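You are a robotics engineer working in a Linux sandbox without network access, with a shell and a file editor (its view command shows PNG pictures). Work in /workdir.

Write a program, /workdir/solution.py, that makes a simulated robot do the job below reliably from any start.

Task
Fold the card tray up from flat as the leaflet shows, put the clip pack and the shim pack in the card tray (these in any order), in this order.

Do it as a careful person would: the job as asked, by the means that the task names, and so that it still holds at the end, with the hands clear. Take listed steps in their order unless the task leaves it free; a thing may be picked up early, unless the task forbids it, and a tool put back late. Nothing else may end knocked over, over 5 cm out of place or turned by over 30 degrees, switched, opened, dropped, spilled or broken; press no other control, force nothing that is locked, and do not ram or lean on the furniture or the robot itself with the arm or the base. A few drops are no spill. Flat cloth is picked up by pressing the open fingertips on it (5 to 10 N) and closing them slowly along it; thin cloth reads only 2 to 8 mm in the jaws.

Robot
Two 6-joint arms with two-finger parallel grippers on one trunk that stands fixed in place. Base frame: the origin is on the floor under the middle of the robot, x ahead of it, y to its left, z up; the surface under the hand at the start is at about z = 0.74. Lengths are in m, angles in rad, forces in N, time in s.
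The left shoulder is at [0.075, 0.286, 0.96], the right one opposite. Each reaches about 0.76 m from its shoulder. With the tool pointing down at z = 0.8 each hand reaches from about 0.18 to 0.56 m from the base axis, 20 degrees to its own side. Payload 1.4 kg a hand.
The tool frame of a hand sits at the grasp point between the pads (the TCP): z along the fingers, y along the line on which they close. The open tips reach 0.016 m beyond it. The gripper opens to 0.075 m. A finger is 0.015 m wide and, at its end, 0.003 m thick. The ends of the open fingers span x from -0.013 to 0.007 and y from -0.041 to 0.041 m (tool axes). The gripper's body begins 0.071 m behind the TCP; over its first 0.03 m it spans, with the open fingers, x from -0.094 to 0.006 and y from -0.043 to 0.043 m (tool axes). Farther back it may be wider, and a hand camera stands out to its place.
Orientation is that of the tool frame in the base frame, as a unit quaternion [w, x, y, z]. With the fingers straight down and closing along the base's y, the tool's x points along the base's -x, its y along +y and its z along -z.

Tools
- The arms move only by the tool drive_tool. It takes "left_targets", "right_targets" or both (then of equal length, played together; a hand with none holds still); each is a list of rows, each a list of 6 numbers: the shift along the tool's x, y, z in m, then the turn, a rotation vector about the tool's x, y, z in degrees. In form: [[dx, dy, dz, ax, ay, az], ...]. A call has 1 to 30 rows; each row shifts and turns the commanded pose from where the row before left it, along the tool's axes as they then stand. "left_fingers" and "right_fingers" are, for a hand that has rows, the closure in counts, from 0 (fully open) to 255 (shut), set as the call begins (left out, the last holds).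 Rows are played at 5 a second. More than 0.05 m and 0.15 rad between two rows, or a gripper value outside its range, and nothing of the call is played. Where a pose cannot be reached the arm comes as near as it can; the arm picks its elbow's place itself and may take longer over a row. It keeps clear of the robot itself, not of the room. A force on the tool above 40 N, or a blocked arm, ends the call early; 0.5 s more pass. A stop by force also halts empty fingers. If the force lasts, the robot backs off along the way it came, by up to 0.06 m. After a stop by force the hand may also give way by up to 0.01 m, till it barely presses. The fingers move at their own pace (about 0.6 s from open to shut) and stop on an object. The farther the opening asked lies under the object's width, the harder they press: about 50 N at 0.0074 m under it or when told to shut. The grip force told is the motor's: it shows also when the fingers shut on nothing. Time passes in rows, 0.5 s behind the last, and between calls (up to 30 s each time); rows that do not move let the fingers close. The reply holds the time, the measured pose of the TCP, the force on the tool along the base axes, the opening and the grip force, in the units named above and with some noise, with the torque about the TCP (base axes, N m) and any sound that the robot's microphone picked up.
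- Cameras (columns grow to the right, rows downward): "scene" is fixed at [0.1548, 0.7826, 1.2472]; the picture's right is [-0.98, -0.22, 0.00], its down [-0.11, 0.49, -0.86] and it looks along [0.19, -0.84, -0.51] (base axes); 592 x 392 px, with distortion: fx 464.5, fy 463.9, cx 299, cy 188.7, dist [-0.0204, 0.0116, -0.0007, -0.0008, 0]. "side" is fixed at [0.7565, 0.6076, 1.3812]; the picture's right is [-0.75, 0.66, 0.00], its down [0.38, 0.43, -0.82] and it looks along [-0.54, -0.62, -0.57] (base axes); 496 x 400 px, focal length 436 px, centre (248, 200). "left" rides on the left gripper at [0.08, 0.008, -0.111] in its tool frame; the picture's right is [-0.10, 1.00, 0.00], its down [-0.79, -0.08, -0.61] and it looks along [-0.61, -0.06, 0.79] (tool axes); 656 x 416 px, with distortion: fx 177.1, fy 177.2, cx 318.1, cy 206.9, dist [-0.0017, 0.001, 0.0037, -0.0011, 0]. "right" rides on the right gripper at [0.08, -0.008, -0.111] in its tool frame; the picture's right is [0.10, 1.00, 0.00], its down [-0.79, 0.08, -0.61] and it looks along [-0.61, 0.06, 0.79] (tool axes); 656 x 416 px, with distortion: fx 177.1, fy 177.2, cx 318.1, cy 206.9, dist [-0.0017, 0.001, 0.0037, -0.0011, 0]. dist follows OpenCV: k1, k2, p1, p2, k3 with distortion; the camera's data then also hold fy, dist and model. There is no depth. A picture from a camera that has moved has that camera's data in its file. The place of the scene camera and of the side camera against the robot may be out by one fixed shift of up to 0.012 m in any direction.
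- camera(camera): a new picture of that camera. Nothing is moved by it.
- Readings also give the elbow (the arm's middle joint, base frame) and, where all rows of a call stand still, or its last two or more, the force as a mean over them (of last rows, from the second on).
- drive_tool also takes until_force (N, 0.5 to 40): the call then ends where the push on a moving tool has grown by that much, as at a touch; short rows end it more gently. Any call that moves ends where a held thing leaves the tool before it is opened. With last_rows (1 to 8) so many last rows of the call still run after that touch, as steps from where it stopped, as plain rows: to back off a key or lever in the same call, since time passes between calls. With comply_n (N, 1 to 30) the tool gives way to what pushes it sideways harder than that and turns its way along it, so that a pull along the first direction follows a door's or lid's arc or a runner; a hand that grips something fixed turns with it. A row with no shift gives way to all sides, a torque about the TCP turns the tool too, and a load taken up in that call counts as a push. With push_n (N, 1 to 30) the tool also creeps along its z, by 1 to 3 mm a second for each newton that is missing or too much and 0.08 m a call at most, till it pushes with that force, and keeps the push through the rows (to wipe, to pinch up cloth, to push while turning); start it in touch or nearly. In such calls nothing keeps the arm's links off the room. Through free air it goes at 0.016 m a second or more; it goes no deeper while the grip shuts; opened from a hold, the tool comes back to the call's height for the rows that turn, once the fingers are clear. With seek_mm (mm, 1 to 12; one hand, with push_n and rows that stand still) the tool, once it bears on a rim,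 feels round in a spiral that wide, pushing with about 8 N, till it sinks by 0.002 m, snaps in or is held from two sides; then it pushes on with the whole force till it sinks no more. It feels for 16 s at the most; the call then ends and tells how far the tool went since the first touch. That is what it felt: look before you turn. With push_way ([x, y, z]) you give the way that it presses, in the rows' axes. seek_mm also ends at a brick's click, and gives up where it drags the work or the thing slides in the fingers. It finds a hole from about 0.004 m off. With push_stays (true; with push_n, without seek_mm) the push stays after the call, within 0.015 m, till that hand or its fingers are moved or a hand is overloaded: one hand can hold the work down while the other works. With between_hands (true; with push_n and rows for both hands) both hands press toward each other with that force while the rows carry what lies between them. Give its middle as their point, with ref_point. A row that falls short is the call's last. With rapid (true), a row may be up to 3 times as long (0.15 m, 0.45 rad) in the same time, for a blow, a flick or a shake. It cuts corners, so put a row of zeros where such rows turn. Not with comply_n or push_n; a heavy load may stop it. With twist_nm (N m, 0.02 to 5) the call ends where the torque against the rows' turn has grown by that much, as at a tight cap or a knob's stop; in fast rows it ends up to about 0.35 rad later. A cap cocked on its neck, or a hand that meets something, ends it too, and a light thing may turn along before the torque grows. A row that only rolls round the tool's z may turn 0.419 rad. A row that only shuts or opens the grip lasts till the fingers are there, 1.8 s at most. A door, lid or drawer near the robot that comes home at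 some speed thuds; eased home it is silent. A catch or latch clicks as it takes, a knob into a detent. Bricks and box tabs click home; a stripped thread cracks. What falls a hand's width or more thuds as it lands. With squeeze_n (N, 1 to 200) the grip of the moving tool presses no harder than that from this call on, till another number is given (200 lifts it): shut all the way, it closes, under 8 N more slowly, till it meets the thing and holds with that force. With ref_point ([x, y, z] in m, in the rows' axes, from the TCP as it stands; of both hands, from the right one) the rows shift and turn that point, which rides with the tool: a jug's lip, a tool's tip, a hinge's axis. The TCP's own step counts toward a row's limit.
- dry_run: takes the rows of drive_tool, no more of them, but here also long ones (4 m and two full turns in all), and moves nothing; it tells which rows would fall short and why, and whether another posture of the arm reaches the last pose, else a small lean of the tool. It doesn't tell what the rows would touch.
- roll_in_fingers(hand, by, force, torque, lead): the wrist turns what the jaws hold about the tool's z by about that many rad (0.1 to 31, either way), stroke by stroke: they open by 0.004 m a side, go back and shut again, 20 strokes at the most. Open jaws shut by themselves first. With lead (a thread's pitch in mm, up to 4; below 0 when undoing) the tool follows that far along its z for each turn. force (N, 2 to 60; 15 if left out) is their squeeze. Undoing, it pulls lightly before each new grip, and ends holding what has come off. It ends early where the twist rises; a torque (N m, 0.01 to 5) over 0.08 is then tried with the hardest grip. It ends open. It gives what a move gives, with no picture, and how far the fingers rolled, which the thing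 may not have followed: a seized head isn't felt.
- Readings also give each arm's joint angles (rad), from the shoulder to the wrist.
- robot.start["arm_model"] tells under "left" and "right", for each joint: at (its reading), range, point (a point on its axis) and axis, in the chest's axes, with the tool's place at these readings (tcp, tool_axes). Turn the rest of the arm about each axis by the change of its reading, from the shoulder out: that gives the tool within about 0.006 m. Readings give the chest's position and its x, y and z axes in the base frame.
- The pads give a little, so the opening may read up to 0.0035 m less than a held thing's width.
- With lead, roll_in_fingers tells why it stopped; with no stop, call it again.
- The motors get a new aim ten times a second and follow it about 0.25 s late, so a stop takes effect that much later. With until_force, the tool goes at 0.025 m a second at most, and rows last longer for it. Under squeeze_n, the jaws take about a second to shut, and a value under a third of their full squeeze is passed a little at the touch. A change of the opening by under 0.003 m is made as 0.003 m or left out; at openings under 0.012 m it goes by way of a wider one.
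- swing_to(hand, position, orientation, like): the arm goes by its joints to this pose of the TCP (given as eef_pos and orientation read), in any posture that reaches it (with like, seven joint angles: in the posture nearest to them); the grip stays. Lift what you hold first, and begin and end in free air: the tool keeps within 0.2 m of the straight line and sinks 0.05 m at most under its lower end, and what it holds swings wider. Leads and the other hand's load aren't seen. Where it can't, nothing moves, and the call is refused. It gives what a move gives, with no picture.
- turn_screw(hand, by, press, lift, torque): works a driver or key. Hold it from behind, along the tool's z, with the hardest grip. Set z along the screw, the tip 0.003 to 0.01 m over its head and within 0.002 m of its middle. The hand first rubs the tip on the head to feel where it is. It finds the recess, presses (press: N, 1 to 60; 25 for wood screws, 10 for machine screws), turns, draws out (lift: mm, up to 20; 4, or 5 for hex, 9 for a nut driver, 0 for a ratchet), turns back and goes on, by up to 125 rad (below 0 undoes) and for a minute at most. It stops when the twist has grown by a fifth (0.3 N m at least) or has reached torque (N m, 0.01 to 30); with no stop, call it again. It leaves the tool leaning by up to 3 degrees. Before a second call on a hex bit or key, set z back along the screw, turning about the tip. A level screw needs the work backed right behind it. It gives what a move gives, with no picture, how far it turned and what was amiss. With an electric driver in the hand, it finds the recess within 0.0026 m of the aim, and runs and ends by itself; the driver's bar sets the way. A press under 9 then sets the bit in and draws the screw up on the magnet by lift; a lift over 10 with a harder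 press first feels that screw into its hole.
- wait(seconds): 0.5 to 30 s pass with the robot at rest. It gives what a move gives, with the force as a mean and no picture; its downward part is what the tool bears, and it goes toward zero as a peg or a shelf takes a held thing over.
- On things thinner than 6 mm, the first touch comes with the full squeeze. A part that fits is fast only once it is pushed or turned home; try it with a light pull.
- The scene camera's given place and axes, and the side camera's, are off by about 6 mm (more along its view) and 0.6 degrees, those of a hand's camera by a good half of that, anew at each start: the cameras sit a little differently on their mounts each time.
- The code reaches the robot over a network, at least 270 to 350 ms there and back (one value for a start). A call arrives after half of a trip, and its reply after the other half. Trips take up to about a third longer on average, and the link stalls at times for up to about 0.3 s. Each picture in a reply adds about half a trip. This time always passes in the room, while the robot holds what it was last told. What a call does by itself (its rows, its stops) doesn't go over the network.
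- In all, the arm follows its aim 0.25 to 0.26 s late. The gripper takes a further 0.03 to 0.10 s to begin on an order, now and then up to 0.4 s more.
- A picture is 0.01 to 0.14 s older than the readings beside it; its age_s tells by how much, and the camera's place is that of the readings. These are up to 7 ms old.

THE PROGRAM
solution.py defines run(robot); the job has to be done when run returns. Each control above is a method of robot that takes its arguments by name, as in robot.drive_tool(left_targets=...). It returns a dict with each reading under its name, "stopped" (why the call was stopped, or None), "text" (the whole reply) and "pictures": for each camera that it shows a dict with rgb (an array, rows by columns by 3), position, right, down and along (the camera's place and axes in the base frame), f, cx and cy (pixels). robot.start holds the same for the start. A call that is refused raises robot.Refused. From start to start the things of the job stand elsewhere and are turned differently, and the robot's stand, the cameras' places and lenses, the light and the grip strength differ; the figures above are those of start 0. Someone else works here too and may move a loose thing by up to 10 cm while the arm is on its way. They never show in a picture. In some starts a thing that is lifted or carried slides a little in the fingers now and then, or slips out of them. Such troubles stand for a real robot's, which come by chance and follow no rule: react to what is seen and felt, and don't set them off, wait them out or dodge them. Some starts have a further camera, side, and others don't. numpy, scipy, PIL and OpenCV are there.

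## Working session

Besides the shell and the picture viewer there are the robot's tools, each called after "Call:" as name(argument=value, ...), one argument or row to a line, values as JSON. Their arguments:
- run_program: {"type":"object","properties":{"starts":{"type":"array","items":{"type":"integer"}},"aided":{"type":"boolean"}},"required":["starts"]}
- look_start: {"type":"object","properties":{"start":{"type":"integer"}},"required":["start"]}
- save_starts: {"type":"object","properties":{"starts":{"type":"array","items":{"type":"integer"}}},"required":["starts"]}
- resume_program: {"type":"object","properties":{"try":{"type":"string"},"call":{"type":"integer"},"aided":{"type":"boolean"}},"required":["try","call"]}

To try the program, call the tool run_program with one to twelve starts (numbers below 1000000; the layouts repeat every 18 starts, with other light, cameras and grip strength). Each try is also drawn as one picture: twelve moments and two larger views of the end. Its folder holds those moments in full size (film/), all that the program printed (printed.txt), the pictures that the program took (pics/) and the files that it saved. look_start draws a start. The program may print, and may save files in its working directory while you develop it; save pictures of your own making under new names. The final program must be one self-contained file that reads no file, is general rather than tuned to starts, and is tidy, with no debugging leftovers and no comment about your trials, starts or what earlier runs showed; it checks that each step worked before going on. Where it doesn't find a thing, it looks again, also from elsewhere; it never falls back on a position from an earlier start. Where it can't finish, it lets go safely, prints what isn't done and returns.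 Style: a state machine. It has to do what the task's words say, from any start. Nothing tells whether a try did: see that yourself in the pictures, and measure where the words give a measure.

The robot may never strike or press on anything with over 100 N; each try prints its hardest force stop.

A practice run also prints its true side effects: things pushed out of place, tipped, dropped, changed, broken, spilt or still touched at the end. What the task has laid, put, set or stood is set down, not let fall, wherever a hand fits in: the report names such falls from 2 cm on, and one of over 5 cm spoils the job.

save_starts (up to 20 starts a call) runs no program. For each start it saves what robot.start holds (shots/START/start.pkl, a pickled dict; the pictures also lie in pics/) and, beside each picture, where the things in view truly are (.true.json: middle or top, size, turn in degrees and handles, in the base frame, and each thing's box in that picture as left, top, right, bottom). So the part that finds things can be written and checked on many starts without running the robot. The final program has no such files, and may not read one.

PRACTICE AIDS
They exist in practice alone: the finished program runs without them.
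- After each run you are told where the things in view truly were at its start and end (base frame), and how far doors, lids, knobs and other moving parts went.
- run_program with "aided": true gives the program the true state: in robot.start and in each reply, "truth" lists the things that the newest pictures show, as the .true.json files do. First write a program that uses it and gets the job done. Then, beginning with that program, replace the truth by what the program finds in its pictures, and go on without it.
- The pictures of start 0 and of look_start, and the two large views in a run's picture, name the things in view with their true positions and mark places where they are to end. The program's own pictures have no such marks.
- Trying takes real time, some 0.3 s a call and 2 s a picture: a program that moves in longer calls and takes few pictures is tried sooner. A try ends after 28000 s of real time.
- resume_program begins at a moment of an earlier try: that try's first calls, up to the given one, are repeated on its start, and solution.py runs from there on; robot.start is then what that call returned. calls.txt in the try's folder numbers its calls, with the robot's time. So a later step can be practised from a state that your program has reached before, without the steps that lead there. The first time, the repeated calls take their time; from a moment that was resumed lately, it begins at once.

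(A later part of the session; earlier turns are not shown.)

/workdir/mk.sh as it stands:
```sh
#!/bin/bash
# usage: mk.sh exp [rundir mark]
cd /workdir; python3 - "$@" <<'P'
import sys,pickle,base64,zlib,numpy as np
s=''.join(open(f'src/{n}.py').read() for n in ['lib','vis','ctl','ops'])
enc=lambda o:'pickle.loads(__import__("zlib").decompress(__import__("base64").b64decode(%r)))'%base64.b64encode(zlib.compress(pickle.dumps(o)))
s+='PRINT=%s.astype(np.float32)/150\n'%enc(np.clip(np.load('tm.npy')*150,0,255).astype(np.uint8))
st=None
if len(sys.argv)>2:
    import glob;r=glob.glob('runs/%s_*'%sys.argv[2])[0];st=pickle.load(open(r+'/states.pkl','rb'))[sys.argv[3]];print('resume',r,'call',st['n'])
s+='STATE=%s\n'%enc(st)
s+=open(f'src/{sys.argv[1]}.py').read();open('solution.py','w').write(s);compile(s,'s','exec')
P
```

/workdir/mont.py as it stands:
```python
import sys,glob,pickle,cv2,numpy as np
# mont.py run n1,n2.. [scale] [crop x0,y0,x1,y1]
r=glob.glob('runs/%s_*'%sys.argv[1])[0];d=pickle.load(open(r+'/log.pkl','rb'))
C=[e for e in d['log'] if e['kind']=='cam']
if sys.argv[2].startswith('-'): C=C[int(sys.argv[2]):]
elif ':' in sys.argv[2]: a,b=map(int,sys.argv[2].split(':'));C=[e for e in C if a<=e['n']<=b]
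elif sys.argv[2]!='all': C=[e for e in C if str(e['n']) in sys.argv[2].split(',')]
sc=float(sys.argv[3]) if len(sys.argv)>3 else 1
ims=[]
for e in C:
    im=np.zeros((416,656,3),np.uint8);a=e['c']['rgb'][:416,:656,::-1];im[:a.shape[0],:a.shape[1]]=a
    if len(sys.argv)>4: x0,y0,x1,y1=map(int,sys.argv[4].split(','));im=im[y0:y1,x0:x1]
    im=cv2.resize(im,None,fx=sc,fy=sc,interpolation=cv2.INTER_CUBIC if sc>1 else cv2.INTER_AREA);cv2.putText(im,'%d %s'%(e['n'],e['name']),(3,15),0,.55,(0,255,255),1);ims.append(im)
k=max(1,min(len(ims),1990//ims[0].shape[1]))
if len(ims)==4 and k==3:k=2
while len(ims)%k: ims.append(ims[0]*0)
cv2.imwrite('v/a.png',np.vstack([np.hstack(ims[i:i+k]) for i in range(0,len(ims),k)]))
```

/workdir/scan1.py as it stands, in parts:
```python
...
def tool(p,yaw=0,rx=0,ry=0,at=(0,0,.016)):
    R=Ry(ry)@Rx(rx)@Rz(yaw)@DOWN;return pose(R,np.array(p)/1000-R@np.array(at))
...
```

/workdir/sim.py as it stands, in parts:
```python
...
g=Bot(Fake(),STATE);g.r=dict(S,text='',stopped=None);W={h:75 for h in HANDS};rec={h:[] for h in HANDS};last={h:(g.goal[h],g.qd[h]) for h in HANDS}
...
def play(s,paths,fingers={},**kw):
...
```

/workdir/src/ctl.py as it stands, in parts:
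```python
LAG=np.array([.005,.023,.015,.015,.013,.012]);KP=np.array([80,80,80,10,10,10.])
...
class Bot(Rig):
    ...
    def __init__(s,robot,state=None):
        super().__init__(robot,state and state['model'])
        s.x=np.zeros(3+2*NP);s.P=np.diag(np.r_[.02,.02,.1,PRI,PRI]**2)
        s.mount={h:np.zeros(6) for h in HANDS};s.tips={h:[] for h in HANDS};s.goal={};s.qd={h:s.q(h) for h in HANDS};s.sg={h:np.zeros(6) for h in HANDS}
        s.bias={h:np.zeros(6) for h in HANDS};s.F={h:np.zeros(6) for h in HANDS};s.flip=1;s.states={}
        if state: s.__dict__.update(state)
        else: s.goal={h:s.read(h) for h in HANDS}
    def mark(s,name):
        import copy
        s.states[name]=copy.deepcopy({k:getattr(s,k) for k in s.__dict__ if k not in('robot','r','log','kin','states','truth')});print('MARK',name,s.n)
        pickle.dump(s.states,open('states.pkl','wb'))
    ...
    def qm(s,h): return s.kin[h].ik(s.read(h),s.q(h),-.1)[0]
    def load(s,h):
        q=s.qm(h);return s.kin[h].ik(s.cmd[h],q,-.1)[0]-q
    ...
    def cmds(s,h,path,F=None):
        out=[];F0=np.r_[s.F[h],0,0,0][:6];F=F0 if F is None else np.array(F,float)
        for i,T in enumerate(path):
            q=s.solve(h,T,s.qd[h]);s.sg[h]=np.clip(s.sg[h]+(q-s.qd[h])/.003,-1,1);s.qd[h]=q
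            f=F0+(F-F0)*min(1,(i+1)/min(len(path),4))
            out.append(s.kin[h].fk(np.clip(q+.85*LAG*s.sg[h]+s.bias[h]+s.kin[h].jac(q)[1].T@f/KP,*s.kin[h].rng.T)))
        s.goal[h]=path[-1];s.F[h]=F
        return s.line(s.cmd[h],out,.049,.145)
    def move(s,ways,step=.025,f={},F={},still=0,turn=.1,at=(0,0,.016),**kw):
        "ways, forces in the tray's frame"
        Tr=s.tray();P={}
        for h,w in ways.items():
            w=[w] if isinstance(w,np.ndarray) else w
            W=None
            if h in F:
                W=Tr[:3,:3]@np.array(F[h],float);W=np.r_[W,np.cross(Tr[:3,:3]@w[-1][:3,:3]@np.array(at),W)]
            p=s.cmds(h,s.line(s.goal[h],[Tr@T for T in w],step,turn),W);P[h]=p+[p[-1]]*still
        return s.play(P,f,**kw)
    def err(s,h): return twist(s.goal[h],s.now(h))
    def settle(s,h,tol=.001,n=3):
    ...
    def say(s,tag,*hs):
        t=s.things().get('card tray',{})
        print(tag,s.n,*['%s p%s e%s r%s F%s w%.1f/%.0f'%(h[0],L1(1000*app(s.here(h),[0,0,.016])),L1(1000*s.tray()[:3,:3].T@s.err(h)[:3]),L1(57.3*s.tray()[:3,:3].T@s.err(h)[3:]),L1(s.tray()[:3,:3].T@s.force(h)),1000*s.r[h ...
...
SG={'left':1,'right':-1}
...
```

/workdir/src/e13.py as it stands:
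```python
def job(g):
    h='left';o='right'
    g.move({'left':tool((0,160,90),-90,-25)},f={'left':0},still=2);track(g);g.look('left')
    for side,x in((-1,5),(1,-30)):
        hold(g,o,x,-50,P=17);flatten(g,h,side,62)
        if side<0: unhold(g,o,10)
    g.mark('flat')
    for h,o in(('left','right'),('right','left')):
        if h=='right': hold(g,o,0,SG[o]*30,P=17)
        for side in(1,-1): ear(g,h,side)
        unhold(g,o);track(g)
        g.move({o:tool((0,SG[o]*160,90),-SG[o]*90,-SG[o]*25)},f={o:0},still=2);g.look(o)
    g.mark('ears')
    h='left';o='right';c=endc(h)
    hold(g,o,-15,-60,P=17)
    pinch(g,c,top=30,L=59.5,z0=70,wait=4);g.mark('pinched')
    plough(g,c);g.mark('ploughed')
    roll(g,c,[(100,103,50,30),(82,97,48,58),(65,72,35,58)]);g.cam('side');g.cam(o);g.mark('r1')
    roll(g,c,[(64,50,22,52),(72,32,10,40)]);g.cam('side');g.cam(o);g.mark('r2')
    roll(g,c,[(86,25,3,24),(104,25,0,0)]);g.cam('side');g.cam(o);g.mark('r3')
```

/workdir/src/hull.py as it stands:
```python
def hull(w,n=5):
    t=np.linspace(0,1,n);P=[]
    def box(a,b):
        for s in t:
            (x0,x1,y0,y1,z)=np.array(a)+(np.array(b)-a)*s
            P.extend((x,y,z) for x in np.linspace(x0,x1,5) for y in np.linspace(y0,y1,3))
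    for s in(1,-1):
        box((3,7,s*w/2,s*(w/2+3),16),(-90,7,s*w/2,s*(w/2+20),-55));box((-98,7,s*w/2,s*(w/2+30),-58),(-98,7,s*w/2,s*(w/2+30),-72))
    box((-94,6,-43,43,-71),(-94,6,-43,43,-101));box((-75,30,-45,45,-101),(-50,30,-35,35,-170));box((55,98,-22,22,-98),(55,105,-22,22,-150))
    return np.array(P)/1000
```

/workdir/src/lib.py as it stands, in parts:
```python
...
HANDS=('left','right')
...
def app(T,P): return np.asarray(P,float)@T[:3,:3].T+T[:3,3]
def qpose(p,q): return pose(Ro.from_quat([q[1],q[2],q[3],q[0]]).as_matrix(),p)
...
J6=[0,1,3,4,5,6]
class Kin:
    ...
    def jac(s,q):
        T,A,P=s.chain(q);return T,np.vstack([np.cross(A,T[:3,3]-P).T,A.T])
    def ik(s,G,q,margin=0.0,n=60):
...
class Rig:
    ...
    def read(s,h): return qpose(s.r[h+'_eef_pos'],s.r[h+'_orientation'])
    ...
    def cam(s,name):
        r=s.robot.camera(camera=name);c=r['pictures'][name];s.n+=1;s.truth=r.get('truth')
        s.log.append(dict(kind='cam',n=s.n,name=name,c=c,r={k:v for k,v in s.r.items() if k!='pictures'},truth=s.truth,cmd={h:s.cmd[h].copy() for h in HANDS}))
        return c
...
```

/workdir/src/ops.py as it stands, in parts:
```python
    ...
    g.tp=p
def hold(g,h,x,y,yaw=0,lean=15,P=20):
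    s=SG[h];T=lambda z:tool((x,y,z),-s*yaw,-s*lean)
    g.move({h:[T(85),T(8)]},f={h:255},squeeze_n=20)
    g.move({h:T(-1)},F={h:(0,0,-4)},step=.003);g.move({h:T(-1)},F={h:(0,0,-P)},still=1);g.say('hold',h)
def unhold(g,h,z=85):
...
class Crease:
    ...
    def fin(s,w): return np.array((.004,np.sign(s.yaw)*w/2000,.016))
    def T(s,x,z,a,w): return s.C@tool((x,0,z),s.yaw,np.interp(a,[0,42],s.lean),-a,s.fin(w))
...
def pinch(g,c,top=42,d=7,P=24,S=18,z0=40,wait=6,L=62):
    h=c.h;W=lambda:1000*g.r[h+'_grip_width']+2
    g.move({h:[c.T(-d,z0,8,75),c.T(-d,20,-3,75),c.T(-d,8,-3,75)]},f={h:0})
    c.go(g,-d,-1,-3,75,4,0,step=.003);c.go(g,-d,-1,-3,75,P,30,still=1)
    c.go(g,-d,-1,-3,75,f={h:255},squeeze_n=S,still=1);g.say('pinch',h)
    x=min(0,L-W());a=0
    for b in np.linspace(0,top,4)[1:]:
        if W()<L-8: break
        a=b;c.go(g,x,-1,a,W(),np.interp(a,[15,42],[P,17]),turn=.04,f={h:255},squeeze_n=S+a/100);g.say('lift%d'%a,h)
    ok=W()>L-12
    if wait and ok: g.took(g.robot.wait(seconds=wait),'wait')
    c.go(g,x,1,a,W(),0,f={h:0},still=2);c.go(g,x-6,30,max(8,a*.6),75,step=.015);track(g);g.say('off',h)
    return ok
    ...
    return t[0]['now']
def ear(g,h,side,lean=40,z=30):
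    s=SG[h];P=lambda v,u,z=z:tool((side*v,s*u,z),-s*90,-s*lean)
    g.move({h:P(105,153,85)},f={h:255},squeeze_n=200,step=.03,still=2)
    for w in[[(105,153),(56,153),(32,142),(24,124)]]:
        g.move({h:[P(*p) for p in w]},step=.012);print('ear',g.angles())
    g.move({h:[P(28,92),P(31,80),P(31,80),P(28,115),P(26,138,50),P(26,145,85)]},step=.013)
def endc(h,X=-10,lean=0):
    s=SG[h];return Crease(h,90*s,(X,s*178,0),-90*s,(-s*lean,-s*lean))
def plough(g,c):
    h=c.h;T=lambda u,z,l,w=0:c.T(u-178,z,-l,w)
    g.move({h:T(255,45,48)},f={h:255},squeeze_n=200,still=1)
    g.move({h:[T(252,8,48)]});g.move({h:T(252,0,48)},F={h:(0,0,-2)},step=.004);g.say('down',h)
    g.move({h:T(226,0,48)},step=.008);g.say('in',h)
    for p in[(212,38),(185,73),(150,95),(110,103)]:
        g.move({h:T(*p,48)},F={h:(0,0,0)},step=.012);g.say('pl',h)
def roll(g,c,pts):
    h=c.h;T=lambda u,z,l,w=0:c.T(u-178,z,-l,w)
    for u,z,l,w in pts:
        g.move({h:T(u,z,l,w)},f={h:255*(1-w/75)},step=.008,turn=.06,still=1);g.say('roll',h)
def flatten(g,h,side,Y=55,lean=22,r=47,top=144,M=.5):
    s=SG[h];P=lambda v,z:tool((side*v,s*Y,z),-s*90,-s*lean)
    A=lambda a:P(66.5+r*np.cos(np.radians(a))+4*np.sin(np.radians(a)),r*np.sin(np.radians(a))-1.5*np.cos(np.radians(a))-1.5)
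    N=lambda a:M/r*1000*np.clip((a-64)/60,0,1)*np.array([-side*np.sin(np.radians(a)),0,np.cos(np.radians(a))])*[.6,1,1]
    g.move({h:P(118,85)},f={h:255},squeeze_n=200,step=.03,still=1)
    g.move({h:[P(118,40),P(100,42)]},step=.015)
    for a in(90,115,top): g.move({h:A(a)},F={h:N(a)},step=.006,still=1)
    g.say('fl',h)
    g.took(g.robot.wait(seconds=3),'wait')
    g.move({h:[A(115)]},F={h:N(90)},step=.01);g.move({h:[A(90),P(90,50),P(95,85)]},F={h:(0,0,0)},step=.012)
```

```bash
cd /workdir && python3 - <<'P'
s=open('src/ops.py').read()
s=s.replace("def hold(g,h,x,y,yaw=0,lean=15,P=20):\n    s=SG[h];T=lambda z:tool((x,y,z),-s*yaw,-s*lean)","def hold(g,h,x,y,yaw=0,lean=15,P=17,ry=-10):\n    s=SG[h];T=lambda z:tool((x,y,z),-s*yaw,-s*lean,ry)").replace("f={h:255},squeeze_n=20)\n    g.move({h:T(-1)}","f={h:255},squeeze_n=200)\n    g.move({h:T(-1)}").replace(";g.say('hold',h)","")
i=s.index('def ear(');j=s.index('def endc')
s=s[:i]+'''def ear(g,h,side,lean=40,z=22):
    s=SG[h];P=lambda v,u,t=0,z=z:tool((side*v,s*u,z),-s*90,-s*lean,side*t)
    g.move({h:P(100,150,28,85)},f={h:255},squeeze_n=200,step=.03,still=2)
    for w in[[(100,150,28),(52,150,28)],[(34,140,24)],[(26,122,12)]]:
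        g.move({h:[P(*p) for p in w]},step=.012);g.say('ear',h)
    g.move({h:[P(26,92),P(29,80),P(29,80),P(26,115),P(24,138,0,50),P(24,145,0,85)]},step=.013)
'''+s[j:]
s=s.replace("g.say('lift%d'%a,h)","V and g.say('lift%d'%a,h)").replace("g.say('pinch',h)","V and g.say('pinch',h)").replace(";g.say('down',h)","").replace(";g.say('in',h)","").replace("[(212,38),(185,73),(150,95),(110,103)]","[(202,24),(178,58),(146,84),(110,98)]").replace("T(226,0,48)","T(224,0,48)")
s='V=0\n'+s
open('src/ops.py','w').write(s)
s=open('src/e13.py').read()
s=s.replace("((-1,5),(1,-30))","((-1,14),(1,-25))").replace("hold(g,o,x,-50,P=17)","hold(g,o,x,-52,ry=-10 if side<0 else -17)").replace("(100,103,50,30)","(100,100,50,30)")
open('src/e13.py','w').write(s)
P
./mk.sh e13 034 w1 && python3 sim.py
```

```text
resume runs/034_start6 call 84
113 BAD ['left'] jl 0.153 jc 0.140 body 0.001 table 0.096 hh 0.170
114 BAD ['left'] jl 0.073 jc 0.060 body -0.015 table 0.033 hh 0.163
    124 UNREACH right 0.0646 [ 0.1   1.15  0.67  1.51  0.97 -1.64]
```

```bash
cd /workdir && python3 - <<'P'
s=open('src/ops.py').read()
s=s.replace("P(100,150,28,85)","P(102,151,t,85)").replace("def ear(g,h,side,lean=40,z=22):","def ear(g,h,side,lean=40,z=22):\n    t=18 if side<0 else 5").replace("[[(100,150,28),(52,150,28)],[(34,140,24)],[(26,122,12)]]","[[(102,151,t),(55,151,t)],[(36,149,t)],[(24,140,t)],[(22,122,t/2)]]")
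open('src/ops.py','w').write(s)
P
./mk.sh e13 034 w1 && python3 sim.py
```

```text
resume runs/034_start6 call 84
115 BAD ['left'] jl 0.149 jc 0.136 body 0.001 table 0.038 hh 0.164
done 167
```

```bash
cd /workdir && sed -i 's/t=18 if side<0 else 5/t=14 if side<0 else 5/' src/ops.py && ./mk.sh e13 034 w1 && python3 sim.py
```

```text
resume runs/034_start6 call 84
done 167
```

Call:
resume_program(
  try="runs/034_start6",
  call=84,
  aided=true,
)

```text
start 6: the program ran to its end; ended at 394 s after 95 calls; force stops 0; side effects: ct tray is still touched; ct tray left side is still touched; ct tray left roll is still touched; ct tray left inner is still touched; picture: runs/041_start6/film.png
truly, at the start (base frame, m): card tray middle [0.438, -0.08, 0.741], turned -90.0 degrees; clip pack middle [0.43, 0.351, 0.753], turned -19.0 degrees; card tray inside top [0.442, -0.08, 0.743], turned -90.0 degrees; shim pack middle [0.593, -0.368, 0.751], turned -32.0 degrees; card tray right front ear middle [0.34, -0.214, 0.741], turned to 0.0 degrees (shut 90.0, open 0.0); card tray front wall middle [0.34, -0.079, 0.741], turned to 0.0 degrees (shut 90.0, open 0.0); card tray right outer wall middle [0.437, -0.22, 0.741], turned to 0.0 degrees (shut 90.0, open 0.0); card tray right wall top middle [0.437, -0.255, 0.741], turned to 0.0 degrees (shut 90.0, open 0.0); card tray right inner wall middle [0.437, -0.289, 0.741], turned to 0.0 degrees (shut 90.0, open 0.0); card tray left front ear middle [0.342, 0.056, 0.741], turned to 0.0 degrees (shut 90.0, open 0.0); card tray right back ear middle [0.534, -0.215, 0.741], turned to 0.0 degrees (shut 90.0, open 0.0); card tray back wall middle [0.536, -0.08, 0.741], turned to 0.0 degrees (shut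 90.0, open 0.0); card tray left outer wall middle [0.439, 0.06, 0.741], turned to 0.0 degrees (shut 90.0, open 0.0); card tray left wall top middle [0.439, 0.095, 0.741], turned to 0.0 degrees (shut 90.0, open 0.0); card tray left inner wall middle [0.439, 0.129, 0.741], turned to 0.0 degrees (shut 90.0, open 0.0); card tray left back ear middle [0.535, 0.054, 0.741], turned to 0.0 degrees (shut 90.0, open 0.0)
truly, at the end (base frame, m): card tray middle [0.382, -0.044, 0.741], turned -82.0 degrees; clip pack middle [0.43, 0.351, 0.753], turned -19.0 degrees; card tray inside top [0.386, -0.043, 0.743], turned -82.0 degrees; shim pack middle [0.593, -0.368, 0.751], turned -32.0 degrees; card tray left wall top middle [0.366, 0.063, 0.808], turned to 0.5 degrees (shut 90.0, open 0.0); card tray left inner wall middle [0.371, 0.033, 0.805], turned to 100.2 degrees (shut 90.0, open 0.0); card tray left outer wall middle [0.366, 0.063, 0.773], turned to 90.4 degrees (shut 90.0, open 0.0); card tray left front ear middle [0.318, 0.053, 0.78], turned to 90.1 degrees (shut 90.0, open 0.0); card tray right front ear middle [0.348, -0.17, 0.779], turned to 60.2 degrees (shut 90.0, open 0.0); card tray left back ear middle [0.415, 0.067, 0.78], turned to 90.0 degrees (shut 90.0, open 0.0); card tray front wall middle [0.305, -0.055, 0.771], turned to 69.9 degrees (shut 90.0, open 0.0); card tray right outer wall middle [0.403, -0.182, 0.742], turned to 0.0 degrees (shut 90.0, open 0.0); card tray right back ear middle [0.453, -0.156, 0.778], turned to 56.1 degrees (shut 90.0, open 0.0); card tray right wall top middle [0.408, -0.217, 0.742], turned to 0.2 degrees (shut 90.0, open 0.0); card tray back wall middle [0.459, -0.032, 0.771], turned to 69.8 degrees (shut 90.0, open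 0.0); card tray right inner wall middle [0.413, -0.25, 0.742], turned to -0.0 degrees (shut 90.0, open 0.0)
truly, parts that move: card tray right front ear turns from 90 (shut) to 0 (open) degrees: 0 at the start, -13.5 to 60.3 on the way, 60.2 at the end; card tray front wall turns from 90 (shut) to 0 (open) degrees: 0 at the start, 0 to 141.4 on the way, 69.9 at the end; card tray right outer wall turns from 90 (shut) to 0 (open) degrees: 0 at the start, 0 to 0 on the way, 0 at the end; card tray right wall top turns from 90 (shut) to 0 (open) degrees: 0 at the start, 0 to 0.2 on the way, 0.2 at the end; card tray right inner wall turns from 90 (shut) to 0 (open) degrees: 0 at the start, 0 to 0 on the way, -0 at the end; card tray left front ear turns from 90 (shut) to 0 (open) degrees: 0 at the start, -13.5 to 99.7 on the way, 90.1 at the end; card tray right back ear turns from 90 (shut) to 0 (open) degrees: 0 at the start, -10 to 70.6 on the way, 56.1 at the end; card tray back wall turns from 90 (shut) to 0 (open) degrees: 0 at the start, 0 to 139.7 on the way, 69.8 at the end
741, -82, 0)
ear 139 r p(-53.8 -152.3 10.7) e(-28.3 -12.0 -10.8) r(-0.8 8.6 -2.1) F(-10.0 -6.0 12.2) w0.0/42 | LbE=56 LfE=59 RbE=56 RfE=14 b=80 f=88 (381, -47, 741, -82, 0)
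ear 140 r p(-36.3 -137.1 9.7) e(-13.5 -14.5 -11.7) r(-2.7 4.2 -1.0) F(-5.6 -3.0 4.0) w0.0/42 | LbE=56 LfE=59 RbE=56 RfE=43 b=80 f=92 (382, -46, 741, -82, 0)
look left 145 cc 0.71 tip moves [ 4.4 -2.1  0.1] [ 0.4 -0.3  0.1]
MARK ears 145
off 158 l p(-6.9 208.6 41.4) e(-1.5 2.7 -0.3) r(1.0 -0.2 -0.4) F(3.8 -3.8 -1.3) w74.6/0 | LI=11 LT=-2 LbE=56 LfE=58 RbE=56 RfE=60 b=82 f=78 (382, -44, 741, -81, 0)
MARK pinched 158
pl 163 l p(-2.5 212.0 18.4) e(3.3 9.6 -5.2) r(2.0 -0.5 0.7) F(3.1 2.6 -2.1) w0.0/45 | LI=24 LO=5 LT=8 LbE=56 LfE=58 RbE=56 RfE=60 b=82 f=78 (382, -44, 741, -82, 0)
pl 164 l p(-3.9 186.8 52.5) e(1.9 8.5 -5.2) r(1.5 0.1 0.9) F(0.2 3.0 -3.2) w0.0/45 | LI=29 LO=22 LT=12 LbE=57 LfE=58 RbE=56 RfE=60 b=78 f=78 (382, -44, 741, -82, 0)
pl 165 l p(-3.7 152.6 81.2) e(2.2 6.4 -2.5) r(1.1 -0.2 0.5) F(0.6 1.8 -2.3) w0.0/45 | LI=25 LO=51 LT=9 LbE=70 LfE=71 RbE=56 RfE=60 b=68 f=69 (382, -44, 741, -82, 0)
pl 166 l p(-5.3 115.8 95.3) e(0.7 5.6 -2.6) r(0.7 0.6 0.6) F(0.9 2.1 -2.3) w0.0/45 | LI=24 LO=74 LT=8 LbE=82 LfE=83 RbE=56 RfE=60 b=68 f=69 (382, -44, 741, -82, 0)
MARK ploughed 166
roll 167 l p(-8.1 112.6 82.6) e(-2.1 2.8 -5.7) r(0.8 0.5 0.3) F(-0.5 1.5 3.1) w30.1/0 | LI=23 LO=82 LT=8 LbE=86 LfE=86 RbE=56 RfE=60 b=68 f=69 (382, -44, 741, -82, 0)
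roll 168 l p(-6.3 103.6 77.8) e(-0.1 2.3 2.2) r(-0.6 1.0 0.0) F(-3.6 2.8 3.3) w57.9/0 | LI=25 LO=89 LT=8 LbE=89 LfE=89 RbE=56 RfE=60 b=68 f=69 (382, -44, 741, -82, 0)
roll 169 l p(-7.5 86.2 63.9) e(-1.2 -2.1 8.2) r(-2.0 1.2 -0.1) F(-3.7 3.7 3.8) w58.1/1 | LI=43 LO=94 LT=18 LbE=100 LfE=100 RbE=56 RfE=60 b=68 f=69 (382, -44, 741, -82, 0)
MARK r1 171
roll 172 l p(-6.7 85.0 53.8) e(-0.4 -2.4 13.2) r(-2.7 1.3 0.2) F(-3.4 5.6 6.4) w52.2/0 | LI=75 LO=92 LT=14 LbE=96 LfE=96 RbE=56 RfE=60 b=68 f=69 (382, -44, 741, -82, 0)
roll 173 l p(-6.6 84.1 57.3) e(-0.1 -6.5 28.6) r(-3.9 1.8 0.2) F(-3.0 7.6 12.7) w40.6/4 | LI=86 LO=91 LT=8 LbE=93 LfE=93 RbE=56 RfE=60 b=68 f=69 (382, -44, 741, -82, 0)
MARK r2 175
roll 176 l p(-6.6 89.4 58.8) e(0.0 -7.2 34.3) r(-4.9 2.2 -0.3) F(-2.7 6.1 16.7) w29.9/33 | LI=97 LO=90 LT=2 LbE=90 LfE=90 RbE=56 RfE=60 b=69 f=69 (382, -44, 741, -82, 0)
roll 177 l p(-6.7 90.2 58.7) e(0.0 -12.1 33.6) r(-6.0 2.4 -0.3) F(-2.3 6.9 13.7) w29.0/54 | LI=99 LO=90 LT=1 LbE=90 LfE=90 RbE=56 RfE=60 b=70 f=70 (382, -44, 741, -82, 0)
MARK r3 179
MARK end 179
```

```bash
cd /workdir && head -19 runs/041*/printed.txt | cut -c1-170; python3 mont.py 041 171,175,179 1.6 280,0,656,416
```

```text
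look left 86 cc 0.76 tip moves [-2.7  0.7  0.1] [-0.8 -0.2 -0.5]
fl 94 l p(-31.6 61.1 26.2) e(-1.0 -1.1 -1.1) r(0.5 -0.7 -0.3) F(-6.7 3.6 10.4) w0.0/45 | LbE=1 LfE=-10 RbE=1 RfE=-10 b=65 f=140 (381, -48, 741, -82, 0)
fl 107 l p(34.6 70.1 25.8) e(3.6 7.8 -1.5) r(1.0 -0.1 0.9) F(7.0 -1.7 7.3) w0.0/45 | LbE=-8 LfE=-1 RbE=-8 RfE=-1 b=139 f=81 (381, -47, 741, -82, 0)
MARK flat 110
ear 112 l p(59.2 156.3 19.0) e(4.0 5.3 -2.9) r(0.4 -0.5 0.7) F(5.4 0.2 -2.3) w0.0/45 | LbE=19 LfE=-1 RbE=-1 RfE=-1 b=89 f=81 (381, -47, 742, -82, 0)
ear 113 l p(42.3 152.7 21.1) e(6.0 3.7 -0.8) r(0.1 -1.0 0.5) F(4.9 -0.2 -1.6) w0.0/45 | LbE=35 LfE=-1 RbE=-1 RfE=-1 b=90 f=81 (381, -47, 741, -82, 0)
ear 114 l p(30.4 144.1 20.7) e(6.1 4.0 -1.2) r(0.5 -0.9 0.6) F(5.5 -0.2 -1.6) w0.0/45 | LbE=50 LfE=-1 RbE=-1 RfE=-1 b=91 f=81 (381, -47, 741, -82, 0)
ear 115 l p(22.4 128.6 18.8) e(0.4 6.5 -3.2) r(0.4 0.5 0.7) F(4.3 -0.6 -3.1) w0.0/45 | LbE=68 LfE=-1 RbE=-1 RfE=-1 b=90 f=81 (381, -47, 741, -82, 0)
ear 118 l p(-60.1 152.4 18.0) e(-4.8 1.3 -3.9) r(0.5 1.1 -0.7) F(-3.8 1.0 2.1) w0.0/45 | LbE=56 LfE=12 RbE=-1 RfE=-1 b=78 f=84 (381, -47, 741, -82, 0)
ear 119 l p(-44.0 148.7 16.6) e(-7.5 -0.4 -5.2) r(0.3 1.6 -1.2) F(-3.8 0.8 1.3) w0.0/45 | LbE=56 LfE=29 RbE=-1 RfE=-1 b=78 f=86 (381, -47, 741, -82, 0)
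ear 120 l p(-34.9 141.0 15.6) e(-10.3 1.0 -6.3) r(0.6 1.7 -1.2) F(-3.9 2.6 1.5) w0.0/45 | LbE=56 LfE=44 RbE=-1 RfE=-1 b=78 f=86 (381, -47, 741, -82, 0)
ear 121 l p(-22.9 124.4 18.4) e(-0.9 2.2 -3.4) r(1.0 -0.2 0.1) F(-3.8 1.1 0.9) w0.0/45 | LbE=56 LfE=71 RbE=-1 RfE=-1 b=78 f=86 (381, -47, 741, -82, 0)
look right 126 cc 0.71 tip moves [-0.9  2.4 -4. ] [-0.6  0.3 -0.1]
ear 131 r p(55.9 -150.1 9.6) e(1.2 0.9 -12.4) r(-0.2 0.7 0.9) F(6.7 -0.4 -1.9) w0.0/42 | LbE=56 LfE=59 RbE=18 RfE=-1 b=92 f=81 (381, -47, 741, -82, 0)
ear 132 r p(38.6 -148.7 10.0) e(2.8 0.4 -12.0) r(-0.3 0.2 0.9) F(5.4 -1.1 -1.3) w0.0/42 | LbE=56 LfE=59 RbE=37 RfE=-1 b=91 f=81 (381, -47, 741, -82, 0)
ear 133 r p(23.6 -144.4 9.9) e(-0.1 -4.4 -12.1) r(-0.2 0.7 0.8) F(5.4 -2.7 -2.9) w0.0/42 | LbE=56 LfE=59 RbE=52 RfE=-1 b=88 f=81 (381, -47, 741, -82, 0)
ear 134 r p(15.9 -127.0 9.8) e(-5.5 -4.9 -12.1) r(-0.7 2.0 0.7) F(5.1 -2.8 -1.8) w0.0/43 | LbE=56 LfE=59 RbE=71 RfE=-1 b=88 f=81 (381, -47, 741, -82, 0)
ear 137 r p(-58.3 -155.2 12.3) e(-2.8 -4.2 -9.6) r(-0.4 1.9 0.3) F(-3.4 0.5 2.1) w0.0/43 | LbE=56 LfE=59 RbE=56 RfE=8 b=80 f=82 (381, -47, 741, -82, 0)
ear 138 r p(-56.9 -154.0 11.5) e(-19.8 -5.0 -10.3) r(0.1 5.5 -0.7) F(-6.3 -2.4 6.6) w0.0/42 | LbE=56 LfE=59 RbE=56 RfE=10 b=80 f=85 (381, -47, 741, -82, 0)
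```

View /workdir/v/a.png

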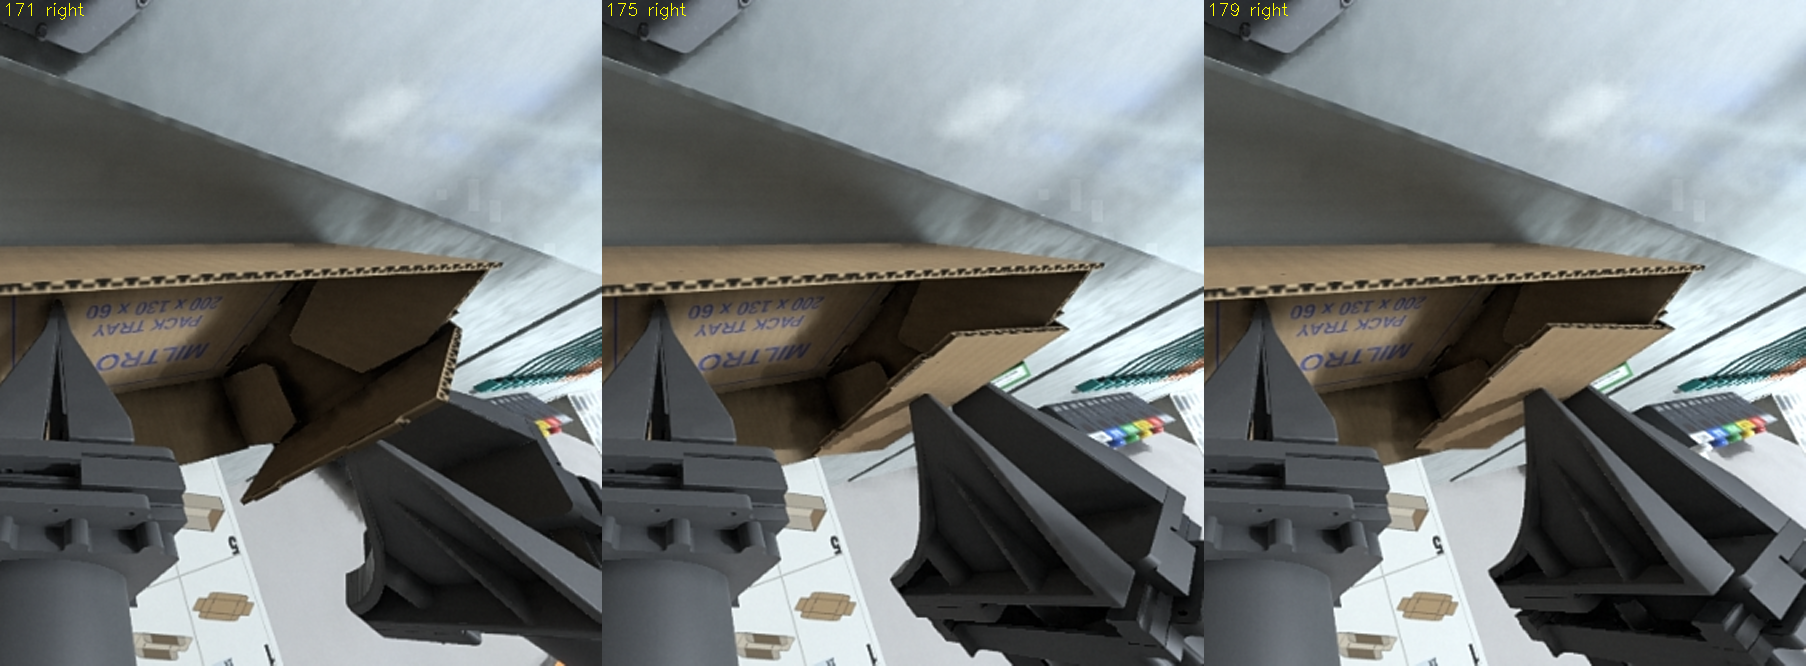

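```bash
cd /workdir && cat > an9.py <<'P'
import pickle,glob,sys
exec(open('src/lib.py').read())
KP=np.array([80,80,80,10,10,10.])
for run in sys.argv[1:]:
  d=pickle.load(open(glob.glob('runs/%s_*'%run)[0]+'/log.pkl','rb'))
  for h in HANDS:
    k=Kin(d['model'][h],np.array([0,0,.96]));rows=[];pq=None;pc=None
    for e in d['log']:
        if e['kind']!='drive': continue
        r=e['r'];T=qpose(r[h+'_eef_pos'],r[h+'_orientation']);q=k.ik(T,np.array(r[h+'_joint angles'])[J6],-.1)[0];qc=k.ik(e['cmd'][h],q,-.1)[0]
        if pq is not None and np.abs(q-pq).max()>.01 and app(T,[0,0,.016])[2]>.743+.062 and not r['stopped']: rows.append((q,qc-q,np.sign(q-pq),k.jac(q)[1][2]/KP,e['n']))
        pq=q
    print(run,h,len(rows))
    for q,l,sg,jz,n in rows[:14]: print(n,(l*1000).round(0),sg.astype(int),(jz*1000).round(1))
P
python3 an9.py 014
```

```text
014 left 0
014 right 1
31 [ -3. -30.  -6.  10.  -2.  13.] [-1 -1  1  1  1  1] [ 0.  -4.  -2.2  5.7  1.3  0. ]
```

```bash
cd /workdir && sed -i 's/>.743+.062/>.743+.02/' an9.py && python3 an9.py 013 012 2>&1 | head -70; ls runs | head -20 | tr '\n' ' '
```

```text
013 left 1
28 [ -2. -25. -12.  17.  11.   8.] [ 1 -1 -1  1  1  1] [-0.  -4.5 -2.3  4.6  1.2  0.1]
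013 right 2
28 [ -3. -26. -11.  16.   7. -11.] [-1 -1 -1  1  1 -1] [ 0.  -4.4 -2.3  5.1  1.5  0.1]
31 [ -0. -32.  -6.   5.   2.  14.] [-1 -1  1  1  1  1] [ 0.  -4.  -2.2  5.9  1.3  0.1]
012 left 10
2 [ 3. 10.  4. 39. 14. 11.] [ 1  1 -1  1  1  1] [-0.  -6.5 -3.3 -1.8  1.3 -0.3]
4 [  6. -35.  -8. -16. -12. -23.] [ 1 -1  1 -1 -1 -1] [-0.  -6.  -3.2 -1.7  2.4 -0.5]
6 [  5. -27.  13. -51.  33.  13.] [ 1 -1  1 -1  1  1] [-0.  -5.3 -3.1 -3.3  7.6 -1.9]
8 [ -4.  16.  -7.   6. -22.  26.] [-1  1 -1  1 -1  1] [-0.  -6.1 -3.   1.6 -5.3  1. ]
10 [  6.  -9. -17.  -1. -11. -18.] [ 1 -1  1 -1 -1 -1] [-0.  -6.4 -3.5 -3.  -3.1  0.8]
12 [ -1. -17.  19.  19.  15. -12.] [-1 -1  1  1  1 -1] [ 0.  -2.7 -2.4  5.4  2.3 -0.1]
13 [  0. -17.  18.   7.  11.  -3.] [-1 -1  1  1  1 -1] [ 0.  -2.7 -2.4  5.7  2.4 -0.1]
31 [ 270. -127.  530. -339.   59. -650.] [ 1  1 -1  1  1 -1] [-0.  -5.4 -2.7  3.7  2.  -0.2]
32 [ 254.   -3.  472. -319.  -96. -552.] [ 1 -1  1 -1  1 -1] [-0.  -5.2 -2.4  5.3  2.5 -0.1]
33 [ 254.   -3.  472. -318.  -95. -538.] [-1  1  1 -1 -1 -1] [-0.  -5.2 -2.4  5.2  2.5 -0.1]
012 right 5
2 [  3. -17.  11. -15.   7.  -5.] [ 1  1 -1 -1  1 -1] [-0.  -2.7 -2.5  4.2  1.4 -0. ]
13 [  -1.   62. -101.  116.   17.   10.] [ 1  1 -1  1  1  1] [ 0.  -6.6 -3.4 -2.7  1.3 -0.3]
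15 [  4. -40.  25. -25. -13. -30.] [ 1 -1  1 -1 -1 -1] [ 0.  -6.1 -3.3 -2.4  2.3 -0.5]
17 [  2. -19.  11. -37.  37.  19.] [ 1 -1  1 -1  1  1] [ 0.  -5.4 -3.2 -5.8  6.6 -1.9]
19 [ -0.  23.  59.  -7. -19.  25.] [-1  1 -1  1 -1  1] [ 0.  -6.3 -3.1  0.5 -5.9  1.2]
002_start0 003_start6 004_start6 005_start6 006_start6 007_start6 008_start6 009_start6 010_start0 011_start0 012_start16 013_start6 014_start6 015_start6 016_start6 017_start6 018_start6 019_start6 020_start6 021_start11 
```

```bash
cd /workdir && sed -i 's/>.743+.02/>.743+.06/;s/rows\[:14\]/rows[:12]/' an9.py && python3 an9.py 041 2>&1 | head -40
```

```text
041 left 19
90 [ -1.  17. -21.  -8.   8.  11.] [ 1 -1  1 -1  1  1] [-0.  -4.1 -3.3 -4.5 -0.9 -0.1]
97 [  7. -15. -24.  29.   9.  13.] [ 1 -1  1  1  1  1] [-0.  -4.3 -3.3 -4.8 -1.  -0.1]
98 [  6. -15. -23.  18.   8.  13.] [ 1  1 -1  1  1  1] [-0.  -4.3 -3.3 -4.5 -1.  -0.1]
103 [ -2.  24. -22.  17. -16.  -8.] [-1  1 -1  1 -1 -1] [-0.  -6.  -3.5 -3.2 -1.4 -0.1]
110 [ -9. -34. -11.  12. -14.  -7.] [-1  1 -1  1 -1 -1] [-0.  -5.8 -3.4 -3.  -1.4 -0.1]
111 [ -3. -21.  -3.  -4. -23. -15.] [-1 -1  1 -1 -1 -1] [-0.  -5.1 -3.2 -3.2 -6.7  0.2]
116 [ -6. -15. -26.  34. -16.  -9.] [-1 -1  1  1  1 -1] [-0.  -4.4 -3.4 -6.9 -5.6 -0.3]
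117 [ 16. -11.   9. -17.  20.  17.] [ 1 -1  1 -1  1  1] [ -0.   -3.2  -4.  -13.2  -1.3  -1.2]
122 [-11. -15. -23.  36. -20.  -7.] [-1 -1 -1  1 -1 -1] [-0.  -3.9 -3.5 -7.9 -5.2 -0.3]
123 [ -9. -16. -21.  21. -18.  -4.] [-1  1 -1  1 -1 -1] [-0.  -3.9 -3.4 -7.6 -5.2 -0.2]
143 [  0. -20. -18.  25.  -4.  -6.] [-1 -1 -1  1  1 -1] [-0.  -5.2 -3.4 -4.4 -3.9  1.1]
144 [ -7. -24.  16.   8. -16. -12.] [-1 -1  1 -1 -1 -1] [-0.  -4.1 -3.2 -3.8 -2.2 -0.1]
041 right 6
124 [ -0. -40. -12.  30.  12.   0.] [-1 -1 -1  1  1 -1] [ 0.  -4.1 -3.  -3.2 -3.9  1.1]
125 [ -3. -10.  -7.   4.  -6.  -1.] [-1  1 -1  1 -1 -1] [ 0.  -4.1 -2.5  1.9 -3.2  0.3]
130 [ -8. -18.  22. -10. -24.  -2.] [-1  1 -1  1 -1 -1] [ 0.  -5.4 -2.5  4.7 -6.9  0.6]
135 [ -5. -60.  14.  -4.  -8.   4.] [-1 -1 -1  1  1 -1] [ 0.  -4.4 -2.4  3.  -7.2  0.3]
136 [  1. -59.  27. -18. -26.  10.] [-1 -1  1 -1 -1 -1] [ 0.  -2.7 -2.4 -1.  -7.8 -0.7]
141 [ -6. -50.  -4.  14.  -8.   3.] [-1 -1 -1  1 -1 -1] [ 0.  -3.8 -2.2  3.1 -7.   0.3]
```

```bash
cd /workdir && python3 - <<'P'
s=open('src/ctl.py').read()
s=s.replace("q+.85*LAG*s.sg[h]+s.bias[h]+","q+np.abs(s.sg[h])*np.where(s.sg[h]>0,*s.lag[h])+")
s=s.replace("s.flip=1;s.states={}","s.flip=1;s.states={};s.lag={h:np.array([.85*LAG,-.85*LAG]) for h in HANDS}")
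s=s.replace("turn=.1,at=(0,0,.016),**kw):","turn=.1,at=(0,0,.016),free=False,**kw):")
s=s.replace("        return s.play(P,f,**kw)\n","""        r=s.play(P,f,**kw)
        if free:
            for h in ways:
                e=np.clip(s.qd[h]-s.qm(h),-.04,.04)
                for i,d in enumerate((1,-1)): s.lag[h][i]+=.6*e*(s.sg[h]*d>.9)
        return r
""")
open('src/ctl.py','w').write(s)
s=open('src/ops.py').read()
i=s.index('def ear(');j=s.index('def endc')
s=s[:i]+'''def ear(g,h,side,lean=40,z=24):
    t=14 if side<0 else 5;s=SG[h];P=lambda v,u,t=0,z=z:tool((side*v,s*u,z),-s*90,-s*lean,side*t)
    g.move({h:P(112,149,t,85)},f={h:255},squeeze_n=200,step=.03,still=1,free=True)
    g.move({h:P(112,149,t)},step=.02,still=1,free=True)
    g.move({h:[P(55,150,t),P(36,148,t),P(24,139,t),P(22,122,t/2)]},step=.012);g.say('ear',h)
    g.move({h:[P(24,92),P(34,72,-10),P(49,66,-15)]},step=.012,still=2);g.say('ear',h)
    g.move({h:[P(28,85,-5),P(23,112),P(23,130,0,50),P(24,140,0,85)]},step=.013,still=1,free=True)
'''+s[j:]
s=s.replace("top=144,M=.5","top=150,M=.62").replace("g.move({h:P(118,85)},f={h:255},squeeze_n=200,step=.03,still=1)","g.move({h:P(118,85)},f={h:255},squeeze_n=200,step=.03,still=1,free=True)")
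s=s.replace("g.move({h:T(255,45,48)},f={h:255},squeeze_n=200,still=1)","g.move({h:T(255,45,48)},f={h:255},squeeze_n=200,still=1,free=True)")
s=s.replace("""    for u,z,l,w in pts:
        g.move({h:T(u,z,l,w)},f={h:255*(1-w/75)},step=.008,turn=.06,still=1)""","""    for u,z,l,w,Fu,Fz in pts:
        g.move({h:T(u,z,l,w)},f={h:255*(1-w/75)},F={h:(0,SG[h]*Fu,Fz)},at=c.fin(w),step=.008,turn=.06,still=1)""")
open('src/ops.py','w').write(s)
s=open('src/e13.py').read()
i=s.index("    roll(")
s=s[:i]+'''    roll(g,c,[(98,102,50,30,0,0),(76,98,48,62,-2,-2),(58,76,35,66,-1,-5)]);g.cam(o);g.mark('r1')
    roll(g,c,[(57,52,22,60,1,-6),(68,32,10,46,2,-5)]);g.cam(o);g.mark('r2')
    roll(g,c,[(86,22,3,26,0,-3),(102,22,0,0,0,-2)]);g.cam('side');g.cam(o);g.mark('r3')
'''
open('src/e13.py','w').write(s)
P
./mk.sh e13 034 w1 && python3 sim.py
```

```text
resume runs/034_start6 call 84
114 BAD ['left'] jl 0.171 jc 0.158 body 0.003 table 0.042 hh 0.166
done 163
```

Call:
resume_program(
  try="runs/034_start6",
  call=84,
  aided=true,
)

```text
start 6: the program ran to its end; ended at 394 s after 89 calls; force stops 0; side effects: ct tray is still touched; ct tray left side is still touched; ct tray left roll is still touched; ct tray left inner is still touched; picture: runs/042_start6/film.png
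truly, at the start (base frame, m): card tray middle [0.438, -0.08, 0.741], turned -90.0 degrees; clip pack middle [0.43, 0.351, 0.753], turned -19.0 degrees; card tray inside top [0.442, -0.08, 0.743], turned -90.0 degrees; shim pack middle [0.593, -0.368, 0.751], turned -32.0 degrees; card tray right front ear middle [0.34, -0.214, 0.741], turned to 0.0 degrees (shut 90.0, open 0.0); card tray front wall middle [0.34, -0.079, 0.741], turned to 0.0 degrees (shut 90.0, open 0.0); card tray right outer wall middle [0.437, -0.22, 0.741], turned to 0.0 degrees (shut 90.0, open 0.0); card tray right wall top middle [0.437, -0.255, 0.741], turned to 0.0 degrees (shut 90.0, open 0.0); card tray right inner wall middle [0.437, -0.289, 0.741], turned to 0.0 degrees (shut 90.0, open 0.0); card tray left front ear middle [0.342, 0.056, 0.741], turned to 0.0 degrees (shut 90.0, open 0.0); card tray right back ear middle [0.534, -0.215, 0.741], turned to 0.0 degrees (shut 90.0, open 0.0); card tray back wall middle [0.536, -0.08, 0.741], turned to 0.0 degrees (shut 90.0, open 0.0); card tray left outer wall middle [0.439, 0.06, 0.741], turned to 0.0 degrees (shut 90.0, open 0.0); card tray left wall top middle [0.439, 0.095, 0.741], turned to 0.0 degrees (shut 90.0, open 0.0); card tray left inner wall middle [0.439, 0.129, 0.741], turned to 0.0 degrees (shut 90.0, open 0.0); card tray left back ear middle [0.535, 0.054, 0.741], turned to 0.0 degrees (shut 90.0, open 0.0)
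truly, at the end (base frame, m): card tray middle [0.381, -0.046, 0.741], turned -82.0 degrees; clip pack middle [0.43, 0.351, 0.753], turned -19.0 degrees; card tray inside top [0.385, -0.045, 0.743], turned -82.0 degrees; shim pack middle [0.593, -0.368, 0.751], turned -32.0 degrees; card tray left wall top middle [0.367, 0.056, 0.808], turned to -3.0 degrees (shut 90.0, open 0.0); card tray left inner wall middle [0.371, 0.026, 0.805], turned to 99.1 degrees (shut 90.0, open 0.0); card tray left outer wall middle [0.367, 0.059, 0.773], turned to 95.0 degrees (shut 90.0, open 0.0); card tray right front ear middle [0.35, -0.163, 0.779], turned to 76.9 degrees (shut 90.0, open 0.0); card tray left front ear middle [0.32, 0.041, 0.779], turned to 109.3 degrees (shut 90.0, open 0.0); card tray left back ear middle [0.416, 0.057, 0.779], turned to 105.6 degrees (shut 90.0, open 0.0); card tray front wall middle [0.307, -0.056, 0.772], turned to 73.3 degrees (shut 90.0, open 0.0); card tray right outer wall middle [0.401, -0.184, 0.742], turned to 0.3 degrees (shut 90.0, open 0.0); card tray right back ear middle [0.447, -0.154, 0.779], turned to 66.9 degrees (shut 90.0, open 0.0); card tray right wall top middle [0.406, -0.219, 0.742], turned to 0.0 degrees (shut 90.0, open 0.0); card tray back wall middle [0.457, -0.035, 0.772], turned to 72.1 degrees (shut 90.0, open 0.0); card tray right inner wall middle [0.411, -0.253, 0.742], turned to -0.0 degrees (shut 90.0, open 0.0)
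truly, parts that move: card tray right front ear turns from 90 (shut) to 0 (open) degrees: 0 at the start, -27.9 to 146 on the way, 76.9 at the end; card tray front wall turns from 90 (shut) to 0 (open) degrees: 0 at the start, 0 to 146.7 on the way, 73.3 at the end; card tray right outer wall turns from 90 (shut) to 0 (open) degrees: 0 at the start, 0 to 0.3 on the way, 0.3 at the end; card tray right wall top turns from 90 (shut) to 0 (open) degrees: 0 at the start, 0 to 0 on the way, 0 at the end; card tray right inner wall turns from 90 (shut) to 0 (open) degrees: 0 at the start, 0 to 0 on the way, -0 at the end; card tray left front ear turns from 90 (shut) to 0 (open) degrees: 0 at the start, -27.9 to 147.9 on the way, 109.3 at the end; card tray right back ear turns from 90 (shut) to 0 (open) degrees: 0 at the start, -19.3 to 130.2 on the way, 66.9 at the end; card tray back wall turns from 90 (shut) to 0 (open) degrees: 0 at the start, 0 to 143.5 on the way, 72.1 at the end
, -82, 0)
ear 135 r p(-22.5 -126.3 22.7) e(-0.6 -4.2 -1.2) r(-0.7 -0.2 -0.0) F(-4.5 -0.3 1.0) w0.0/42 | LbE=72 LfE=77 RbE=67 RfE=65 b=67 f=86 (381, -47, 741, -82, 0)
ear 136 r p(-43.4 -69.4 24.6) e(5.3 -3.4 0.6) r(-0.1 -1.2 -0.1) F(-3.3 -0.5 1.2) w0.0/42 | LbE=72 LfE=77 RbE=67 RfE=146 b=67 f=75 (381, -47, 741, -82, 0)
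look left 141 cc 0.69 tip moves [ 2.4 -2.6  2.4] [-0.1 -0.3 -0.4]
MARK ears 141
off 154 l p(-5.0 203.0 37.5) e(1.1 -2.8 -4.1) r(0.3 -0.9 -0.2) F(3.8 -3.1 -0.6) w75.0/0 | LI=11 LT=-1 LbE=72 LfE=77 RbE=67 RfE=77 b=69 f=75 (381, -45, 741, -82, 0)
MARK pinched 154
pl 159 l p(-1.6 208.2 18.5) e(4.0 6.0 -5.2) r(1.3 -1.1 0.7) F(3.0 2.8 -2.1) w0.0/44 | LI=26 LO=6 LT=8 LbE=72 LfE=77 RbE=67 RfE=77 b=69 f=75 (381, -45, 741, -82, 0)
pl 160 l p(-5.6 184.9 52.5) e(0.3 6.7 -5.2) r(1.6 -0.0 0.5) F(0.4 3.1 -3.5) w0.0/45 | LI=27 LO=25 LT=10 LbE=72 LfE=77 RbE=67 RfE=77 b=69 f=75 (381, -45, 741, -82, 0)
pl 161 l p(-6.7 151.8 79.5) e(-0.7 5.5 -4.3) r(1.3 0.4 0.6) F(-0.9 2.4 -4.1) w0.0/45 | LI=22 LO=54 LT=7 LbE=73 LfE=77 RbE=67 RfE=77 b=69 f=75 (381, -45, 741, -82, 0)
pl 162 l p(-1.1 111.9 94.8) e(4.6 1.9 -3.2) r(0.1 -0.8 0.5) F(1.5 1.9 -1.4) w0.0/45 | LI=22 LO=78 LT=7 LbE=84 LfE=86 RbE=67 RfE=77 b=69 f=75 (381, -45, 741, -82, 0)
MARK ploughed 162
roll 163 l p(-4.9 107.1 87.5) e(1.1 -0.5 -3.0) r(0.1 -0.3 -0.0) F(0.8 0.7 3.1) w30.1/0 | LI=22 LO=84 LT=7 LbE=87 LfE=88 RbE=67 RfE=77 b=69 f=75 (381, -45, 741, -82, 0)
roll 164 l p(-1.9 91.8 77.6) e(4.0 -4.7 2.3) r(-1.4 -0.8 -0.2) F(-4.0 2.6 3.8) w62.1/0 | LI=30 LO=91 LT=11 LbE=92 LfE=92 RbE=67 RfE=77 b=69 f=75 (381, -45, 741, -82, 0)
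roll 165 l p(-5.5 89.1 48.9) e(0.5 3.6 -7.9) r(1.8 0.2 0.5) F(-2.7 1.4 1.9) w66.2/0 | LI=78 LO=85 LT=14 LbE=88 LfE=88 RbE=67 RfE=77 b=69 f=75 (381, -45, 741, -82, 0)
MARK r1 166
roll 167 l p(-6.3 80.9 45.4) e(-0.1 -3.6 4.5) r(-1.3 0.5 -0.4) F(-2.4 2.0 8.0) w60.5/2 | LI=84 LO=95 LT=9 LbE=106 LfE=107 RbE=67 RfE=77 b=70 f=75 (381, -45, 741, -82, 0)
roll 168 l p(-5.9 80.7 50.5) e(0.5 -8.9 22.2) r(-3.8 1.6 -0.3) F(-2.4 3.1 14.0) w47.5/6 | LI=87 LO=96 LT=7 LbE=108 LfE=116 RbE=67 RfE=77 b=71 f=74 (381, -45, 741, -82, 0)
MARK r2 169
roll 170 l p(-2.6 84.5 56.8) e(3.6 -13.0 35.4) r(-5.2 0.7 -0.3) F(-3.5 5.7 18.9) w30.2/22 | LI=93 LO=96 LT=2 LbE=107 LfE=112 RbE=67 RfE=77 b=72 f=73 (381, -46, 741, -82, 0)
roll 171 l p(-2.7 85.3 57.5) e(3.6 -14.9 35.4) r(-6.4 1.2 -0.4) F(-2.6 7.2 16.3) w29.0/51 | LI=98 LO=95 LT=-2 LbE=106 LfE=110 RbE=67 RfE=77 b=72 f=73 (381, -46, 741, -82, 0)
MARK r3 173
MARK end 173
```

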